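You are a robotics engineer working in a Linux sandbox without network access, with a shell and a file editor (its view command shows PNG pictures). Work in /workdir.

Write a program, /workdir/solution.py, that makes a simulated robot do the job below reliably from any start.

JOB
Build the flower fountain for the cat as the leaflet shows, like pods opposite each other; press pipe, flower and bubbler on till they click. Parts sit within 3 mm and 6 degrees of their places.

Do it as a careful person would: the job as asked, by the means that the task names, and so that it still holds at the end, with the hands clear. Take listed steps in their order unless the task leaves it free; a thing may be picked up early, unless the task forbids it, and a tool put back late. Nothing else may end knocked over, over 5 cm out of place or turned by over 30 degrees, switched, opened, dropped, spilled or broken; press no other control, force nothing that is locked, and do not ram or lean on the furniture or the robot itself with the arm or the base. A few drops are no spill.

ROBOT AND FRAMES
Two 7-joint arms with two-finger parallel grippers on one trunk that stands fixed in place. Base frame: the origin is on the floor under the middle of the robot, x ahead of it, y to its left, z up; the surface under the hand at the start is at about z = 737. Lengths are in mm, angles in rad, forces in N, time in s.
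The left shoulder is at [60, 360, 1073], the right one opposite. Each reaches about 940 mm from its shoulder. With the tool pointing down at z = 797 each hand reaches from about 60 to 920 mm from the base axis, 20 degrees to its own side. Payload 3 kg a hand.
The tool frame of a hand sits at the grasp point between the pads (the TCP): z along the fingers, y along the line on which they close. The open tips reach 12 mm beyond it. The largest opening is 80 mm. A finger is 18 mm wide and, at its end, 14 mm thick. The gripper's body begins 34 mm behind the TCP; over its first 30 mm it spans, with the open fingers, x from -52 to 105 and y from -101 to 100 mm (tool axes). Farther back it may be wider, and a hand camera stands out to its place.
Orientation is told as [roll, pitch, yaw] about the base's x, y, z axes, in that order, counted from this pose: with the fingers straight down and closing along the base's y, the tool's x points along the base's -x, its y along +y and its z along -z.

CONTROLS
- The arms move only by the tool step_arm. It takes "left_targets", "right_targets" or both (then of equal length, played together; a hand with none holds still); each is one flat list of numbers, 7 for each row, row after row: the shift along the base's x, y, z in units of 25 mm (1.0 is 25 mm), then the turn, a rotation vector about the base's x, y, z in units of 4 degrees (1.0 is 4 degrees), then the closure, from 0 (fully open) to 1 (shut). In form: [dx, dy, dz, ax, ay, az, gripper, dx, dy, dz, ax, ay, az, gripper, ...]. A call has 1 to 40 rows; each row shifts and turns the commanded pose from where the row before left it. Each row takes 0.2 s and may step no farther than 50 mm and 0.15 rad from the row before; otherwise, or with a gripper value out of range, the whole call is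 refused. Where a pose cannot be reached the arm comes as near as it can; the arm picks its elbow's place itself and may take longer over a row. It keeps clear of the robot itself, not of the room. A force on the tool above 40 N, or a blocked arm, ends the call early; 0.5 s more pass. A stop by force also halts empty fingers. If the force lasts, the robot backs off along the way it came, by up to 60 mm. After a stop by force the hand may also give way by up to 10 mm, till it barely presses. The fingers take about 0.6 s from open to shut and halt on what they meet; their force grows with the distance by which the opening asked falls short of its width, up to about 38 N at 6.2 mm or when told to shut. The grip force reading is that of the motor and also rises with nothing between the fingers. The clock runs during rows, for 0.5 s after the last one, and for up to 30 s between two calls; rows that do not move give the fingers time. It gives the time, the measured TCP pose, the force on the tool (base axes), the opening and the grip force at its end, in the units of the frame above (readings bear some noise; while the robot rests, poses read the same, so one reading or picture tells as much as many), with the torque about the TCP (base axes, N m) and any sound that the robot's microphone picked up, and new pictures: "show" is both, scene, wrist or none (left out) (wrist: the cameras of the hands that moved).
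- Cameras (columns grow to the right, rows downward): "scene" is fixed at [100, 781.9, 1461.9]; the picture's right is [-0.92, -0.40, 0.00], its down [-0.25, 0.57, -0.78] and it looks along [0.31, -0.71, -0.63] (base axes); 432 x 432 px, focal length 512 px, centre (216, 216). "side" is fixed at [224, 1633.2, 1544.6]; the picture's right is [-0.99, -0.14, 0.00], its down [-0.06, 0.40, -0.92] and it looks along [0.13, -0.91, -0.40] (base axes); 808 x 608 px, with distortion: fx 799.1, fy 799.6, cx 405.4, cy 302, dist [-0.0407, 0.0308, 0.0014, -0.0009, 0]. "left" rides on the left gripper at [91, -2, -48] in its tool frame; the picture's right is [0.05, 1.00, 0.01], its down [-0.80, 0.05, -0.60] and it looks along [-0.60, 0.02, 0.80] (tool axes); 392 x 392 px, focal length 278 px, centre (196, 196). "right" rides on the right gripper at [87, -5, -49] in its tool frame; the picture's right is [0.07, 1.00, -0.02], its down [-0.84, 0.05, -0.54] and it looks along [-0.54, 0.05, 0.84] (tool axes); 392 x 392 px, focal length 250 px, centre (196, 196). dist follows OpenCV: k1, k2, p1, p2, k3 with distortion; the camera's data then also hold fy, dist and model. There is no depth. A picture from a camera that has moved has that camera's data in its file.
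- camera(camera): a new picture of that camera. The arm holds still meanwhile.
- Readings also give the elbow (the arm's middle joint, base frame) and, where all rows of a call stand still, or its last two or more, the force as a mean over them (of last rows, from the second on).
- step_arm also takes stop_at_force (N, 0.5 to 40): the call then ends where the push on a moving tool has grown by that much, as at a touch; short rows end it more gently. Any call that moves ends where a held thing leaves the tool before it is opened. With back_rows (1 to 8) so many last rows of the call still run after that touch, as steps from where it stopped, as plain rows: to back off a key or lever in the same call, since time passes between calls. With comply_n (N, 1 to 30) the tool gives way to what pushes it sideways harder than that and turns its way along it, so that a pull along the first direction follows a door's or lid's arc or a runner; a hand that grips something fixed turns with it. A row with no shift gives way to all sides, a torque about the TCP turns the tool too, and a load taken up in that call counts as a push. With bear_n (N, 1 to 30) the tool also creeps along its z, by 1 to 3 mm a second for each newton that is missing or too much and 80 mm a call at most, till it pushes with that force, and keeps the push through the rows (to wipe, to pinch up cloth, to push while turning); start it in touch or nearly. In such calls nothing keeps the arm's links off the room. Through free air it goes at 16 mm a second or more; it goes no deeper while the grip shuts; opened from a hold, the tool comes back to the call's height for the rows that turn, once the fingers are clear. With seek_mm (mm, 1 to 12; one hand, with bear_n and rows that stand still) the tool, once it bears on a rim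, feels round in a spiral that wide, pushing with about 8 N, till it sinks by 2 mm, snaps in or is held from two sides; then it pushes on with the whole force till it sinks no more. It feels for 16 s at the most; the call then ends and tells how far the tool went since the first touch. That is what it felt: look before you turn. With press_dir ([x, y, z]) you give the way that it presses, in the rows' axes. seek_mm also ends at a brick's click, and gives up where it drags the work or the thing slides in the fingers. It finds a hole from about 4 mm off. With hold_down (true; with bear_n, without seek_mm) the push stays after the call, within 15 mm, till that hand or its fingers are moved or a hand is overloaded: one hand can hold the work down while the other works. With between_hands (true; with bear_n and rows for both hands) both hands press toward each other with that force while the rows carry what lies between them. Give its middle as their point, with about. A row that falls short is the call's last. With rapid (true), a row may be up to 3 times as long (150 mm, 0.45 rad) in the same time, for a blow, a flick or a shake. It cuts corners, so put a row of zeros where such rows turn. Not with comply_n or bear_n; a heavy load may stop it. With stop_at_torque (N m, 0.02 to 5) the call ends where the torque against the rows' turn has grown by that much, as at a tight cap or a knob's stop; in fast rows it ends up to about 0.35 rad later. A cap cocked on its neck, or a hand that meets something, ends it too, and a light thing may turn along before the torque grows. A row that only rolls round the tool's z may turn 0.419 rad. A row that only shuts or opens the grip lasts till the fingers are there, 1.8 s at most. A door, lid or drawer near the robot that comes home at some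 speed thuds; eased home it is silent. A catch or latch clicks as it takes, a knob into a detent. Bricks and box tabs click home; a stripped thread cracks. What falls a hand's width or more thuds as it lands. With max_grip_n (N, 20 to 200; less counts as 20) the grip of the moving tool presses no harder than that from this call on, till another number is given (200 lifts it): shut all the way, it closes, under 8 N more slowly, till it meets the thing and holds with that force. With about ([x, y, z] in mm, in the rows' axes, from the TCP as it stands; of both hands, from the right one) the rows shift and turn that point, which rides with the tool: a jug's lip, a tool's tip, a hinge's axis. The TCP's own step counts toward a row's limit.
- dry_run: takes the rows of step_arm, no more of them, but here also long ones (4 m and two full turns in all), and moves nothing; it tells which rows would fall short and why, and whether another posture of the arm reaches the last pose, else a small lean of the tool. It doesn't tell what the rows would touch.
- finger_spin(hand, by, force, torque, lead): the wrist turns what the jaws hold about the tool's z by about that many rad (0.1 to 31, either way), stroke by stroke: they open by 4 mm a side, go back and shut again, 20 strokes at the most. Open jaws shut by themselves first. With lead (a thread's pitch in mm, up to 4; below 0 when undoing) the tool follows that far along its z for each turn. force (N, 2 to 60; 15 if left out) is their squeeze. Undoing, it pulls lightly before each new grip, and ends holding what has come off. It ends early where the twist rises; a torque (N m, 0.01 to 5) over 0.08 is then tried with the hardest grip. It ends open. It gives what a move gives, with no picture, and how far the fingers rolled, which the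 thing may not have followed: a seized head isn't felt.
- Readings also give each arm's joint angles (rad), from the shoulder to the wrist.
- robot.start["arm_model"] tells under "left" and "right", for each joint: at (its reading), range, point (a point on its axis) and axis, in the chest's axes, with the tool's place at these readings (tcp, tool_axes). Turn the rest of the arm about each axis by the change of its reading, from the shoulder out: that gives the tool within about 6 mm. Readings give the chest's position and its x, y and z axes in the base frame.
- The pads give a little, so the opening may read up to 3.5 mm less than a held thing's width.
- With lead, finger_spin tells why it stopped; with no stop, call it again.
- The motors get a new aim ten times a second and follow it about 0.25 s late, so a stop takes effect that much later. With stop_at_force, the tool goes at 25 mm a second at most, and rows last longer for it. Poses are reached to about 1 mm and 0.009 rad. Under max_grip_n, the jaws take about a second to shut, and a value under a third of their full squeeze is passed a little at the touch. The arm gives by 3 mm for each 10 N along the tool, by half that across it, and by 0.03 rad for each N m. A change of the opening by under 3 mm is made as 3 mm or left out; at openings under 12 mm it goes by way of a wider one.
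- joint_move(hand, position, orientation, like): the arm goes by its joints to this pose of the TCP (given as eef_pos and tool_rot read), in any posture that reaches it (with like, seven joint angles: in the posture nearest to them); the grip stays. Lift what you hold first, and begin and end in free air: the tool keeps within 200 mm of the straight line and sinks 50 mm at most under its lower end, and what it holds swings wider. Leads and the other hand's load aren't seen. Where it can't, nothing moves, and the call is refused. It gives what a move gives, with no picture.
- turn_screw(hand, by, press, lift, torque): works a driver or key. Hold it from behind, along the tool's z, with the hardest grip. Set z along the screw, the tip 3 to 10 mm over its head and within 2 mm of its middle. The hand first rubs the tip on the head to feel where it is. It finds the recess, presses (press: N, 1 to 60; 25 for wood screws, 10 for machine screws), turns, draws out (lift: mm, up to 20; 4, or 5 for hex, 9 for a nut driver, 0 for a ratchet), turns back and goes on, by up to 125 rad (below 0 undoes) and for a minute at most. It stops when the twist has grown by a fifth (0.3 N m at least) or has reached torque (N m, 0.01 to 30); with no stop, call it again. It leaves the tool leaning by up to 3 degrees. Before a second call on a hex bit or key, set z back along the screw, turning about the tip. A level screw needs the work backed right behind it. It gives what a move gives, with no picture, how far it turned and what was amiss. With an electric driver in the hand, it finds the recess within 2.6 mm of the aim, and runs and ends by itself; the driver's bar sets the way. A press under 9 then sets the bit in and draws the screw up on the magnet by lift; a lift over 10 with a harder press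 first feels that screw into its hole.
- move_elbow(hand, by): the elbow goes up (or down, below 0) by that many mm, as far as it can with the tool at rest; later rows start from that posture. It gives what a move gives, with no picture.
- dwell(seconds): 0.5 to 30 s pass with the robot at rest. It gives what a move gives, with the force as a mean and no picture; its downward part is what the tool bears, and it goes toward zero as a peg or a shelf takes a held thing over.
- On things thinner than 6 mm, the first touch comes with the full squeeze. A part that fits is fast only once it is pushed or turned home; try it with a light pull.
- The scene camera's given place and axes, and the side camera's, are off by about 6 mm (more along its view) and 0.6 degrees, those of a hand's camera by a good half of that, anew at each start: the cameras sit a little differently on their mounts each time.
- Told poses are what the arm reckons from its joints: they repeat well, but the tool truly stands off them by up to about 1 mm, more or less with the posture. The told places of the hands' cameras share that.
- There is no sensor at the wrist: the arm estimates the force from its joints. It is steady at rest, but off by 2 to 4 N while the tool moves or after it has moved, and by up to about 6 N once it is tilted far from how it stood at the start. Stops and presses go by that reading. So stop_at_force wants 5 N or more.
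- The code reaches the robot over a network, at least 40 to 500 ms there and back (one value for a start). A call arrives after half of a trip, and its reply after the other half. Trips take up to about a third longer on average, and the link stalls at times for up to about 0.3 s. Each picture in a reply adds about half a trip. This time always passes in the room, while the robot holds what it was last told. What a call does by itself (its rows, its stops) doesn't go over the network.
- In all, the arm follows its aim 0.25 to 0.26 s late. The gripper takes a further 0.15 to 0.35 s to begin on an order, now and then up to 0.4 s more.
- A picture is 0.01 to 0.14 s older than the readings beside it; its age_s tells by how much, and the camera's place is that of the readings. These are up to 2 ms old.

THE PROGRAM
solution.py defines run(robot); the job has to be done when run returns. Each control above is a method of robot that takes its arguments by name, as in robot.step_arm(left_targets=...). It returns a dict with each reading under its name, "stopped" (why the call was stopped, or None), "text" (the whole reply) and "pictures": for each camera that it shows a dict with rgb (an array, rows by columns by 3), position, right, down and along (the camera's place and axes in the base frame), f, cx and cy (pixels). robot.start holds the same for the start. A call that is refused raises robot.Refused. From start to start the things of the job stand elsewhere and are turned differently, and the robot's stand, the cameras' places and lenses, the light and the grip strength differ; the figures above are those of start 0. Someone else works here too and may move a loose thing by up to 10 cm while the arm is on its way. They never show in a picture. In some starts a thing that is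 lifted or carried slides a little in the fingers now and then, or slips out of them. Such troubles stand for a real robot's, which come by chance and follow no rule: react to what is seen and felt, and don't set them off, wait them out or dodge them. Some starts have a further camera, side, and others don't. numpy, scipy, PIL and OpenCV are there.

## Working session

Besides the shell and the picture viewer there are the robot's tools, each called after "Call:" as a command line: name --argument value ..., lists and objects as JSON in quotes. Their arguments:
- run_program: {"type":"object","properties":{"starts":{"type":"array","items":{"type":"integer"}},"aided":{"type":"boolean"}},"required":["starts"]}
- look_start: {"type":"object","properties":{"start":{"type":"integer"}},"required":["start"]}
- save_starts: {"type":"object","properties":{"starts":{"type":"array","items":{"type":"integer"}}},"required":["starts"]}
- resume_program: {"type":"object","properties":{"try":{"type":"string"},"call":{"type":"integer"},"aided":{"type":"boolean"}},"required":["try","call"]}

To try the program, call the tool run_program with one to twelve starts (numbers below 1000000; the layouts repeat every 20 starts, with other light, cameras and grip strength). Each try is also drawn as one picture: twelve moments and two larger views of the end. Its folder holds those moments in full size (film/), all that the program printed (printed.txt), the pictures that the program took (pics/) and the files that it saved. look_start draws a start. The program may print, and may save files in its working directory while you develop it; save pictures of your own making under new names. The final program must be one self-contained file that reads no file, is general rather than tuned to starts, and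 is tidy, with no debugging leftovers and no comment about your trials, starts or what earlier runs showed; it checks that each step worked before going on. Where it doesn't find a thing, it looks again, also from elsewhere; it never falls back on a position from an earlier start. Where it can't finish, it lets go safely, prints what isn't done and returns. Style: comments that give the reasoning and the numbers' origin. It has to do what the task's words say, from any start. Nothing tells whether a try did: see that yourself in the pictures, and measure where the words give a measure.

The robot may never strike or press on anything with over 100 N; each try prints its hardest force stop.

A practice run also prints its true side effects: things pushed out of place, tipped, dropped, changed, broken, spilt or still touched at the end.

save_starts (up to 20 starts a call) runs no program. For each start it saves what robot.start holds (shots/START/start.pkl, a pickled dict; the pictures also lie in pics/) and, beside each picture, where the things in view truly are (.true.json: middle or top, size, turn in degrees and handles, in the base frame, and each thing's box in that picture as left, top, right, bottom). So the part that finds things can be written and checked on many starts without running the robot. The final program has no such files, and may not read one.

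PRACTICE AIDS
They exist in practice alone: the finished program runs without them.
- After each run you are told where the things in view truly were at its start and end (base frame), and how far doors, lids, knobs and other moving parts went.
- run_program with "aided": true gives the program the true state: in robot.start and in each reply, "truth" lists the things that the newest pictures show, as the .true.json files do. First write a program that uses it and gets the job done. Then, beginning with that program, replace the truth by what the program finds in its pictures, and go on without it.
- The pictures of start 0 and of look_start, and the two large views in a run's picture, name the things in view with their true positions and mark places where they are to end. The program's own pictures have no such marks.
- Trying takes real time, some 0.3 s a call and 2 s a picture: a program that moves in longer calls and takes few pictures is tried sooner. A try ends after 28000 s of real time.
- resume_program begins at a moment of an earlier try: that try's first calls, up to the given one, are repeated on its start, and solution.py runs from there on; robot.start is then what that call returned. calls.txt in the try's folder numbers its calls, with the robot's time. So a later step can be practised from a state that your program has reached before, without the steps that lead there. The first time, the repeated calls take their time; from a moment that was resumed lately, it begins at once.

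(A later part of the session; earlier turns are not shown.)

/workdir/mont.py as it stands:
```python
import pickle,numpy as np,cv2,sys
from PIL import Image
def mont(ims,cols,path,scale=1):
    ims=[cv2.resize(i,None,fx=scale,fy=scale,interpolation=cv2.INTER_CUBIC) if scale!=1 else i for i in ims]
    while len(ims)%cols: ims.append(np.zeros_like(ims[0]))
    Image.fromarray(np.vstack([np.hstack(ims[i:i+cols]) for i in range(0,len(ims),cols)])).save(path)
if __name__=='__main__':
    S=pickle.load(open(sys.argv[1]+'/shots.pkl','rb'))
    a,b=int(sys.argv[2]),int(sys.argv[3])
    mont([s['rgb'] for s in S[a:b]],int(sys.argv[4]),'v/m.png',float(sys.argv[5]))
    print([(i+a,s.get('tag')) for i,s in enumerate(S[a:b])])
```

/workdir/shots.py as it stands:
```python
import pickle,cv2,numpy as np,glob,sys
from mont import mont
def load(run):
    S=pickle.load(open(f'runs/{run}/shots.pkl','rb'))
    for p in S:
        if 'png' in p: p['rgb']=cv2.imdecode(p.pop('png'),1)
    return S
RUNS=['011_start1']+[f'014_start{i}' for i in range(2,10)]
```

Call:
run_program --starts '[144,148,149,160,161,162,163,165]' --aided true

```text
start 144: the program ran to its end; ended at 1316 s after 624 calls; force stops 0; side effects: none; picture: runs/023_start144/film.png
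truly, at the start (base frame, mm): fountain pump middle [644.0, 258.0, 758.0], turned -40.0 degrees; pump foam block middle [467.0, -109.0, 751.0], turned 171.0 degrees; pump foam block middle [509.0, -356.0, 751.0], turned 93.0 degrees; filter carrier middle [709.0, 76.0, 754.0], turned -175.0 degrees; charcoal pod middle [529.0, -585.0, 748.0], turned 104.0 degrees; resin pod middle [563.0, -469.0, 748.0], turned -95.0 degrees; charcoal pod middle [505.0, -280.0, 748.0], turned 28.0 degrees; resin pod middle [511.0, -503.0, 748.0], turned -131.0 degrees; drinking dish middle [714.0, -392.0, 752.0], turned -109.0 degrees; leaf collar middle [446.0, -183.0, 746.0], turned 61.0 degrees; riser pipe middle [644.0, -528.0, 793.0], turned -83.0 degrees; flower spout middle [545.0, 30.0, 748.0], turned -9.0 degrees; spout bubbler middle [482.0, 172.0, 748.0], turned -171.0 degrees; fountain basin middle [704.0, -122.0, 764.0], turned -81.0 degrees
truly, at the end (base frame, mm): 
315 DROP pipe z50.
596 the fingers met something on their way to the pipe.
714 the fingers met something on their way to the pipe.
832 the fingers met something on their way to the pipe.
954 the fingers met something on their way to the pipe.
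1071 the fingers met something on their way to the pipe.
1191 the fingers met something on their way to the pipe.
1309 the fingers met something on their way to the pipe.
1316 Not built in: pipe, filter carrier, charcoal pod, resin pod, charcoal pod, resin pod, drinking dish, leaf collar, flower, bubbler

start 148: the program ran to its end; ended at 1797 s after 1007 calls; force stops 0; side effects: none; picture: runs/023_start148/film.png
truly, at the start (base frame, mm): fountain pump middle [524.0, 55.0, 765.0], turned -173.0 degrees; pump foam block middle [548.0, 10.0, 758.0], turned 128.0 degrees; pump foam block middle [443.0, 125.0, 758.0], turned -70.0 degrees; filter carrier middle [752.0, -182.0, 761.0], turned -92.0 degrees; charcoal pod middle [494.0, 175.0, 755.0], turned 126.0 degrees; resin pod middle [516.0, 362.0, 755.0], turned 145.0 degrees; charcoal pod middle [701.0, 240.0, 755.0], turned -92.0 degrees; resin pod middle [902.0, -272.0, 755.0], turned -26.0 degrees; drinking dish middle [518.0, 498.0, 759.0], turned -87.0 degrees; leaf collar middle [594.0, -139.0, 752.0], turned 21.0 degrees; riser pipe middle [739.0, -307.0, 800.0], turned -92.0 degrees; flower spout middle [604.0, 287.0, 755.0], turned -61.0 degrees; spout bubbler middle [529.0, -69.0, 754.0], turned -67.0 degrees; fountain basin middle [726.0, 69.0, 770.0], turned -40.0 degrees; fountain leaflet middle [943.0, 49.0, 876.0], turned -79.0 degrees
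truly, at the end (base frame, mm): fountain pump middle [727.0, 69.0, 771.0], turned 140.0 degrees; pump foam block middle [755.0, 45.0, 764.0], turned 140.0 degrees; pump foam block middle [698.0, 93.0, 764.0], turned -40.0 degrees; filter carrier middle [727.0, 69.0, 806.0], turned 139.0 degrees; charcoal pod middle [730.0, 22.0, 810.0], turned 116.0 degrees; resin pod middle [775.0, 73.0, 810.0], turned 105.0 degrees; charcoal pod middle [723.0, 116.0, 810.0], turned 32.0 degrees; resin pod middle [679.0, 65.0, 810.0], turned -21.0 degrees; drinking dish middle [727.0, 69.0, 831.0], turned -145.0 degrees; leaf collar middle [726.0, 67.0, 854.0], turned -116.0 degrees; riser pipe middle [727.0, 69.0, 828.0], turned -56.0 degrees; flower spout middle [727.0, 69.0, 877.0], turned -40.0 degrees; spout bubbler middle [727.0, 69.0, 891.0], turned 143.0 degrees
654 DROP drinking z50.
733 the drinking dish slipped out of the fingers.
861 DROP leaf col z144.
1052 DROP flower z121.
1201 DROP bubbler z50.
1797 The fountain is built.

start 149: the program ran to its end; ended at 2350 s after 1213 calls; force stops 0; side effects: none; picture: runs/023_start149/film.png
truly, at the start (base frame, mm): fountain pump middle [520.0, -13.0, 752.0], turned -87.0 degrees; pump foam block middle [622.0, 235.0, 745.0], turned -10.0 degrees; pump foam block middle [679.0, 292.0, 745.0], turned 169.0 degrees; filter carrier middle [797.0, 85.0, 748.0], turned 141.0 degrees; charcoal pod middle [507.0, 112.0, 742.0], turned -40.0 degrees; resin pod middle [421.0, -280.0, 742.0], turned 103.0 degrees; charcoal pod middle [582.0, 25.0, 742.0], turned -22.0 degrees; resin pod middle [526.0, 245.0, 742.0], turned 134.0 degrees; drinking dish middle [576.0, -316.0, 746.0], turned 83.0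 degrees; leaf collar middle [457.0, -39.0, 740.0], turned -64.0 degrees; riser pipe middle [537.0, -470.0, 787.0], turned -104.0 degrees; flower spout middle [383.0, -469.0, 742.0], turned 177.0 degrees; spout bubbler middle [499.0, -145.0, 742.0], turned -60.0 degrees; fountain basin middle [688.0, -94.0, 757.0], turned -67.0 degrees; fountain leaflet middle [946.0, -213.0, 864.0], turned -104.0 degrees
truly, at the end (base frame, mm): fountain pump middle [693.0, -99.0, 758.0], turned -64.0 degrees; pump foam block middle [710.0, -133.0, 751.0], turned -64.0 degrees; pump foam block middle [677.0, -66.0, 751.0], turned 116.0 degrees; filter carrier middle [693.0, -99.0, 793.0], turned 115.0 degrees; charcoal pod middle [738.0, -114.0, 797.0], turned -74.0 degrees; resin pod middle [710.0, -54.0, 797.0], turned 111.0 degrees; charcoal pod middle [648.0, -82.0, 797.0], turned -132.0 degrees; resin pod middle [677.0, -144.0, 797.0], turned 101.0 degrees; drinking dish middle [694.0, -98.0, 818.0], turned 100.0 degrees; leaf collar middle [695.0, -100.0, 842.0], turned -66.0 degrees; riser pipe middle [693.0, -99.0, 816.0], turned -75.0 degrees; flower spout middle [694.0, -99.0, 865.0], turned -154.0 degrees; spout bubbler middle [482.0, -30.0, 742.0], turned -90.0 degrees
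426 DROP pipe z50.
614 DROP filter c z144.
1045 DROP drinking z144.
1198 DROP leaf col z120.
1402 DROP flower z51.
1569 DROP bubbler z103.
1660 the bubbler is not where it was.
1762 the bubbler is not where it was.
2350 Not built in: bubbler

start 160: the program ran to its end; ended at 2487 s after 1279 calls; force stops 0; side effects: none; picture: runs/023_start160/film.png
truly, at the start (base frame, mm): fountain pump middle [569.0, 82.0, 769.0], turned -14.0 degrees; pump foam block middle [385.0, 265.0, 762.0], turned 128.0 degrees; pump foam block middle [577.0, -257.0, 762.0], turned -4.0 degrees; filter carrier middle [665.0, -385.0, 765.0], turned 170.0 degrees; charcoal pod middle [448.0, 143.0, 759.0], turned 103.0 degrees; resin pod middle [392.0, -147.0, 759.0], turned 72.0 degrees; charcoal pod middle [519.0, -245.0, 759.0], turned 61.0 degrees; resin pod middle [368.0, 13.0, 759.0], turned 113.0 degrees; drinking dish middle [648.0, 243.0, 763.0], turned 75.0 degrees; leaf collar middle [380.0, 94.0, 757.0], turned -15.0 degrees; riser pipe middle [501.0, -427.0, 804.0], turned -88.0 degrees; flower spout middle [388.0, -421.0, 759.0], turned -15.0 degrees; spout bubbler middle [453.0, 432.0, 759.0], turned 175.0 degrees; fountain basin middle [536.0, -100.0, 774.0], turned -52.0 degrees; fountain leaflet middle [839.0, -81.0, 881.0], turned -101.0 degrees
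truly, at the end (base frame, mm): fountain pump middle [536.0, -99.0, 775.0], turned -52.0 degrees; pump foam block middle [514.0, -70.0, 768.0], turned 128.0 degrees; pump foam block middle [559.0, -129.0, 768.0], turned -54.0 degrees; filter carrier middle [537.0, -99.0, 810.0], turned -52.0 degrees; charcoal pod middle [489.0, -93.0, 814.0], turned 81.0 degrees; resin pod middle [543.0, -52.0, 814.0], turned 110.0 degrees; charcoal pod middle [584.0, -106.0, 814.0], turned -67.0 degrees; resin pod middle [531.0, -146.0, 814.0], turned 105.0 degrees; drinking dish middle [537.0, -98.0, 835.0], turned 22.0 degrees; leaf collar middle [539.0, -99.0, 859.0], turned -20.0 degrees; riser pipe middle [536.0, -99.0, 832.0], turned -50.0 degrees; flower spout middle [537.0, -99.0, 882.0], turned 38.0 degrees; spout bubbler middle [456.0, 78.0, 759.0], turned -152.0 degrees
376 DROP pipe z50.
554 DROP filter c z50.
984 DROP drinking z50.
1074 the drinking dish slipped out of the fingers.
1242 DROP leaf col z120.
1500 DROP bubbler z50.
1644 the bubbler does not click.
1773 the right arm finds no way.
1915 the bubbler does not click.
2084 the right arm finds no way.
2487 Not built in: bubbler

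start 161: the program ran to its end; ended at 1772 s after 1040 calls; force stops 0; side effects: none; picture: runs/023_start161/film.png
truly, at the start (base frame, mm): fountain pump middle [373.0, 26.0, 757.0], turned 25.0 degrees; pump foam block middle [352.0, -177.0, 750.0], turned -52.0 degrees; pump foam block middle [412.0, 360.0, 750.0], turned 27.0 degrees; filter carrier middle [620.0, -188.0, 753.0], turned -3.0 degrees; charcoal pod middle [368.0, 435.0, 747.0], turned 179.0 degrees; resin pod middle [454.0, -109.0, 747.0], turned -123.0 degrees; charcoal pod middle [392.0, 196.0, 747.0], turned -57.0 degrees; resin pod middle [366.0, -290.0, 747.0], turned -78.0 degrees; drinking dish middle [530.0, 235.0, 751.0], turned -166.0 degrees; leaf collar middle [565.0, 393.0, 745.0], turned 80.0 degrees; riser pipe middle [558.0, -327.0, 792.0], turned -88.0 degrees; flower spout middle [424.0, -236.0, 747.0], turned -145.0 degrees; spout bubbler middle [334.0, 160.0, 747.0], turned 20.0 degrees; fountain basin middle [531.0, 22.0, 762.0], turned -128.0 degrees; fountain leaflet middle [823.0, -62.0, 869.0], turned -89.0 degrees
truly, at the end (base frame, mm): fountain pump middle [531.0, 23.0, 763.0], turned 52.0 degrees; pump foam block middle [508.0, -7.0, 756.0], turned -129.0 degrees; pump foam block middle [554.0, 51.0, 756.0], turned 52.0 degrees; filter carrier middle [531.0, 23.0, 798.0], turned 142.0 degrees; charcoal pod middle [579.0, 29.0, 802.0], turned 140.0 degrees; resin pod middle [537.0, -24.0, 802.0], turned 124.0 degrees; charcoal pod middle [483.0, 18.0, 802.0], turned -79.0 degrees; resin pod middle [525.0, 71.0, 802.0], turned -42.0 degrees; drinking dish middle [531.0, 23.0, 823.0], turned 172.0 degrees; leaf collar middle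 [533.0, 25.0, 847.0], turned 52.0 degrees; riser pipe middle [531.0, 23.0, 820.0], turned 176.0 degrees; flower spout middle [531.0, 23.0, 869.0], turned -128.0 degrees; spout bubbler middle [531.0, 23.0, 883.0], turned -9.0 degrees
285 DROP pipe z50.
345 no hand can get at the pipe.
510 the pipe has rolled off.
598 no hand can get at the pipe.
879 the right arm fell short: stopped in row 6 (right hand): the arm was blocked (forearm on something outside); the commanded po
946 DROP filter c z51.
1304 DROP drinking z51.
1435 DROP leaf col z50.
1628 DROP bubbler z50.
1772 The fountain is built.

start 162: the program ran to its end; ended at 1226 s after 582 calls; force stops 0; side effects: none; picture: runs/023_start162/film.png
truly, at the start (base frame, mm): fountain pump middle [382.0, -206.0, 762.0], turned -160.0 degrees; pump foam block middle [378.0, 111.0, 755.0], turned 176.0 degrees; pump foam block middle [727.0, -135.0, 755.0], turned -38.0 degrees; filter carrier middle [618.0, 94.0, 758.0], turned -32.0 degrees; charcoal pod middle [411.0, 244.0, 752.0], turned -88.0 degrees; resin pod middle [481.0, 87.0, 752.0], turned 168.0 degrees; charcoal pod middle [502.0, -544.0, 752.0], turned 100.0 degrees; resin pod middle [383.0, -123.0, 752.0], turned -156.0 degrees; drinking dish middle [568.0, -359.0, 756.0], turned -82.0 degrees; leaf collar middle [397.0, -423.0, 749.0], turned 91.0 degrees; riser pipe middle [523.0, -480.0, 797.0], turned -96.0 degrees; flower spout middle [544.0, 287.0, 752.0], turned -99.0 degrees; spout bubbler middle [449.0, -136.0, 752.0], turned 85.0 degrees; fountain basin middle [584.0, -110.0, 767.0], turned -90.0 degrees
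truly, at the end (base frame, mm): fountain pump middle [584.0, -111.0, 768.0], turned -90.0 degrees; pump foam block middle [584.0, -148.0, 761.0], turned 90.0 degrees; pump foam block middle [584.0, -73.0, 761.0], turned -91.0 degrees; filter carrier middle [618.0, 94.0, 758.0], turned -32.0 degrees; charcoal pod middle [411.0, 244.0, 752.0], turned -88.0 degrees; resin pod middle [481.0, 87.0, 752.0], turned 168.0 degrees; charcoal pod middle [502.0, -544.0, 752.0], turned 100.0 degrees; resin pod middle [383.0, -123.0, 752.0], turned -156.0 degrees; drinking dish middle [568.0, -359.0, 756.0], turned -82.0 degrees; leaf collar middle [397.0, -423.0, 749.0], turned 91.0 degrees; riser pipe middle [576.0, -453.0, 753.0], turned 94.0 degrees; flower spout middle [544.0, 287.0, 752.0], turned -99.0 degrees; spout bubbler middle [449.0, -136.0, 752.0], turned 85.0 degrees
389 DROP pipe z50.
457 no hand can get at the pipe.
547 no hand can get at the pipe.
635 no hand can get at the pipe.
730 no hand can get at the pipe.
822 no hand can get at the pipe.
916 no hand can get at the pipe.
1010 no hand can get at the pipe.
1107 no hand can get at the pipe.
1200 no hand can get at the pipe.
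1226 Not built in: pipe, filter carrier, charcoal pod, resin pod, charcoal pod, resin pod, drinking dish, leaf collar, flower, bubbler

start 163: the program ran to its end; ended at 1476 s after 892 calls; force stops 0; side effects: none; picture: runs/023_start163/film.png
truly, at the start (base frame, mm): fountain pump middle [473.0, -92.0, 765.0], turned -89.0 degrees; pump foam block middle [478.0, -297.0, 758.0], turned 165.0 degrees; pump foam block middle [457.0, -392.0, 758.0], turned 84.0 degrees; filter carrier middle [591.0, 144.0, 761.0], turned -131.0 degrees; charcoal pod middle [438.0, -6.0, 755.0], turned -102.0 degrees; resin pod middle [426.0, 110.0, 755.0], turned -6.0 degrees; charcoal pod middle [400.0, 165.0, 755.0], turned 15.0 degrees; resin pod middle [601.0, 307.0, 755.0], turned 17.0 degrees; drinking dish middle [648.0, -313.0, 759.0], turned -104.0 degrees; leaf collar middle [533.0, -482.0, 753.0], turned -175.0 degrees; riser pipe middle [587.0, -463.0, 800.0], turned -90.0 degrees; flower spout middle [430.0, -197.0, 755.0], turned -37.0 degrees; spout bubbler middle [419.0, -64.0, 755.0], turned 92.0 degrees; fountain basin middle [644.0, -84.0, 770.0], turned -118.0 degrees; fountain leaflet middle [893.0, -65.0, 877.0], turned -86.0 degrees
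truly, at the end (base frame, mm): fountain pump middle [644.0, -84.0, 771.0], turned -119.0 degrees; pump foam block middle [661.0, -52.0, 764.0], turned -118.0 degrees; pump foam block middle [626.0, -117.0, 764.0], turned 62.0 degrees; filter carrier middle [643.0, -83.0, 806.0], turned 152.0 degrees; charcoal pod middle [657.0, -129.0, 810.0], turned -130.0 degrees; resin pod middle [690.0, -69.0, 810.0], turned -62.0 degrees; charcoal pod middle [630.0, -38.0, 810.0], turned -13.0 degrees; resin pod middle [597.0, -97.0, 810.0], turned -26.0 degrees; drinking dish middle [644.0, -84.0, 831.0], turned -148.0 degrees; leaf collar middle [643.0, -86.0, 855.0], turned -117.0 degrees; riser pipe middle [644.0, -84.0, 828.0], turned -60.0 degrees; flower spout middle [644.0, -84.0, 877.0], turned -27.0 degrees; spout bubbler middle [644.0, -84.0, 891.0], turned -122.0 degrees
620 DROP drinking z145.
762 DROP leaf col z50.
946 DROP bubbler z156.
1476 The fountain is built.

start 165: the program ran to its end; ended at 2226 s after 1122 calls; force stops 0; side effects: none; picture: runs/023_start165/film.png
truly, at the start (base frame, mm): fountain pump middle [645.0, -297.0, 767.0], turned -49.0 degrees; pump foam block middle [541.0, -44.0, 760.0], turned 35.0 degrees; pump foam block middle [498.0, -7.0, 760.0], turned 6.0 degrees; filter carrier middle [770.0, 286.0, 763.0], turned 21.0 degrees; charcoal pod middle [553.0, -469.0, 757.0], turned -124.0 degrees; resin pod middle [525.0, 312.0, 757.0], turned 32.0 degrees; charcoal pod middle [614.0, 80.0, 757.0], turned 15.0 degrees; resin pod middle [516.0, -405.0, 757.0], turned 109.0 degrees; drinking dish middle [780.0, -278.0, 761.0], turned 166.0 degrees; leaf collar middle [700.0, 111.0, 755.0], turned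 125.0 degrees; riser pipe middle [679.0, -425.0, 802.0], turned -92.0 degrees; flower spout middle [576.0, 7.0, 757.0], turned 5.0 degrees; spout bubbler middle [580.0, -144.0, 757.0], turned -109.0 degrees; fountain basin middle [749.0, -72.0, 773.0], turned -133.0 degrees
truly, at the end (base frame, mm): fountain pump middle [749.0, -72.0, 774.0], turned 46.0 degrees; pump foam block middle [723.0, -99.0, 767.0], turned 47.0 degrees; pump foam block middle [774.0, -45.0, 767.0], turned 47.0 degrees; filter carrier middle [749.0, -72.0, 808.0], turned 137.0 degrees; charcoal pod middle [796.0, -71.0, 812.0], turned -93.0 degrees; resin pod middle [748.0, -24.0, 812.0], turned 33.0 degrees; charcoal pod middle [701.0, -74.0, 812.0], turned 2.0 degrees; resin pod middle [750.0, -121.0, 812.0], turned 111.0 degrees; drinking dish middle [750.0, -71.0, 833.0], turned -179.0 degrees; leaf collar middle [521.0, 81.0, 755.0], turned 87.0 degrees; riser pipe middle [749.0, -72.0, 831.0], turned -60.0 degrees; flower spout middle [576.0, 7.0, 757.0], turned 5.0 degrees; spout bubbler middle [580.0, -144.0, 757.0], turned -109.0 degrees
310 DROP pipe z50.
838 DROP drinking z121.
984 DROP leaf col z145.
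1136 the leaf collar has rolled off.
1396 the leaf collar does not sit right.
1623 the leaf collar has rolled off.
1883 the leaf collar does not sit right.
2030 the leaf collar has rolled off.
2191 the leaf collar has rolled off.
2226 Not built in: leaf collar, flower, bubbler
```

```bash
cd /workdir && cat vt.py; cat lg.sh; cat t_ex.py; ./lg.sh 023_start144 315 720 | grep -v "shot\|     [a-z]* .*err.*tilt 0/0" | cut -c1-200 | head -60
```

```text
"""offline harness: replays stored shots of dev runs"""
import time,sys,pickle,glob
exec(''.join(open(f).read() for f in sorted(glob.glob('src/[0-9]0_*.py'))))
from shots import load,RUNS
from mont import mont
np.set_printoptions(precision=1,suppress=True,linewidth=200)
NAMES={'fountain pump':PUMP,'pump foam block':FOAM,'riser pipe':PIPE,'filter carrier':CARRIER,'charcoal pod':CHARCOAL,'resin pod':RESIN,'drinking dish':DISH,'leaf collar':COLLAR,'flower spout':FLOWER,'spout bubbler':BUBBLER,'fountain basin':BASIN,'fountain leaflet':LEAFLET}
KINDS={k.name:k for k in NAMES.values()}
def terr(t,T):
    C=[w for w in T if w['name'] in NAMES and NAMES[w['name']].name==t.kind.name]
    if not C: return f'{t.kind.name} at {t.foot} yaw {t.yaw/DEG:.0f} tilt {t.tilt/DEG:.0f}'
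    w=min(C,key=lambda w:math.dist(w['centre'],t.middle)); c=np.array(w['centre'])-2.4*heading(w['yaw']*DEG)*(t.kind is COLLAR)
    return f"{t.kind.name[:8]} err {t.middle-c} dyaw {wrapped(t.yaw-w['yaw']*DEG,TURN/(t.kind.symmetry or 9999))/DEG:.1f} tilt {t.tilt/DEG:.0f}/{w['tilt']}"
class FA: pass
def view(p):
    a=FA(); a.mount_error=p['mount']; a.width=p['w']; a.pose=p['tool']; a.name=p['hand']; a.held=p['held'] and Thing(KINDS[p['held'][0]],p['held'][1]); v=View(p,a); v.p=p; return v
def bench(p):
    b=Bench(); T=[Thing(KINDS[k],q.copy()) for k,q in p['things']]; b.table=p['table']; b.fountain=T[:p['n']+1]; b.loose=T[p['n']+1:-1]; b.scenery=T[-1:]; return b
def draw(v,things,others=(),scale=1,crop=None):
    im=cv2.resize(v.p['rgb'],None,fx=scale,fy=scale,interpolation=cv2.INTER_CUBIC)
    for t in things:
        m=Match(v,t,[o for o in others if o is not t],1.5)
        for q,o,g in zip(v.pixels(moved(t.pose,m.points)),m.offsets,m.grades):
            cv2.circle(im,tuple(((q+.5)*scale-.5).round().astype(int)),1,(0,255,0) if g/(1+(o/1.3)**4)>.5 else (255,0,0),-1)
    if crop:
        c=(v.pixels(things[0].middle)+.5)*scale; im=cv2.getRectSubPix(im,(crop,crop),tuple(map(float,c.round())))
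    return im
#!/bin/bash
# lg.sh RUN t0 t1
awk -v a=$2 -v b=$3 '$1>=a && $1<=b' runs/$1/log.txt | grep -v -E "^ *[0-9.]+      [a-z]|sight_f| shot |STOCK" | grep -v -E "\{\} .*\[.stops so far[^,]*, the hardest at [0-9]* N.\]$" | uniq | sed -E "s/ +/ /g; s/'stop_at_force': 7/feel/; s/F \[[^]]*\]//; s/the commanded pose.*//" | cut -c1-170
"""replay examine triples"""
from vt import *
I=[];done=set()
for r in [d.split('/')[1] for pre in sys.argv[1:] for d in sorted(glob.glob(f'runs/{pre}*'))]:
    S=[p for p in load(r) if p['tag']=='examine']
    for i in range(0,len(S)-2,3):
        V=[view(p) for p in S[i:i+3]]; b=bench(S[i]); T=[t for v in V for t in v.p['truth']]
        part=min(b.loose,key=lambda t:sum(abs(math.dist(v.eye,t.middle)-190) for v in V)+math.dist(V[1].eye[:2],t.middle[:2])+100*(t.kind is not b.steps_left[0]))
        C=[w for w in T if NAMES.get(w['name']) is part.kind]
        w=min(C,key=lambda w:math.dist(w['centre'],part.middle)) if C else None
        key=(r,part.kind.name,*np.round(part.middle/15))
        if key in done or (w and math.dist(w['centre'],part.middle)>45) or (w and w['tilt']<3 and math.dist(w['centre'],part.middle)<8): continue
        done.add(key); o=b.things(part); t0=time.time(); s=tumbled(V,part,o)
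        print(r[-3:],round(S[i]['t']),'start err %.0f'%(math.dist(w['centre'],part.middle) if w else 999),'%.2f'%support(V,s,o),terr(s,T),'%.0fs'%(time.time()-t0),flush=True)
        I.append(draw(V[1],[s],o,2,240))
mont(I[:20],5,'v/m.png')
 315.2 DROP pipe [ 682.2 -437.1 50.1] fountain [ 703.9 -121.3]
 315.2 PRINT Looking again: DROP pipe z50.
 381.3 SUP examine 0.72 pipe err [-0.3 0. -0.1] dyaw -0.0 tilt 102/102
 381.3 PLAN pipe right cost 13.7 RELAY [ 658.9 -496.8 773. ] [77.9 48. ]
 417.4 SUP sighted 0.70 pipe err [-0.5 0.3 1.8] dyaw -0.0 tilt 102/102
 419.2 SUP pick_up 0.71 pipe err [-0.2 0.2 1.3] dyaw -0.0 tilt 102/102
 422.7 right {feel} [674.6, -425.7, 765.4]  w 22.8 
 424.1 right {'max_grip_n': 200} [674.6, -425.7, 765.3]  w 14.8 
 442.8 right {feel} [478.3, -25.8, 810.4]  w 14.8 ['touch']
 455.7 SUP examine 0.73 pipe err [-0.1 -0.1 0.4] dyaw -0.0 tilt 85/90
 455.7 PLAN pipe left cost 8.2 RELAY [455.5 41.5 742.5] [-68.8 48. ]
 496.6 SUP sighted 0.75 pipe err [-0.7 0.3 1.8] dyaw -0.0 tilt 85/90
 498.4 SUP pick_up 0.84 pipe err [ 0.2 -1.5 2.9] dyaw -0.0 tilt 85/90
 503.8 left {feel} [480.4, -22.1, 758.6]  w 22.8 
 505.2 left {'max_grip_n': 200} [480.4, -22.1, 758.6]  w 14.0 
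 522.9 left {feel} [486.7, -31.4, 807.4]  w 14.0 ['touch']
 543.7 SUP examine 0.84 pipe err [-0.5 -0.2 -2.1] dyaw 0.0 tilt 180/180
 543.7 PLAN pipe left cost 20.0 RELAY [479.5 -30.2 831.9] [-105. -20.]
 585.3 SUP sighted 0.81 pipe err [-0.9 -1.1 1.7] dyaw 0.0 tilt 180/180
 587.8 SUP pick_up 0.88 pipe err [-0.8 -1.6 -1.1] dyaw 0.0 tilt 180/180
 595.7 left {feel} [480.2, -30.4, 800.1]  w 22.4 ['touch']
 595.7 PRINT Looking again: the fingers met something on their way to the pipe.
 664.1 SUP examine 0.78 pipe err [-0.1 0. -2.1] dyaw 0.0 tilt 180/180
 664.1 PLAN pipe left cost 20.0 RELAY [478.9 -30. 831.9] [-120. -20.]
 706.0 SUP sighted 0.64 pipe err [-0. -0.8 -3.7] dyaw 0.0 tilt 180/180
 708.5 SUP pick_up 0.86 pipe err [-0.1 -1.8 -1.6] dyaw 0.0 tilt 180/180
 714.3 left {feel} [480.2, -31.1, 800.1]  w 23.2 ['touch']
 714.3 PRINT Looking again: the fingers met something on their way to the pipe.
```

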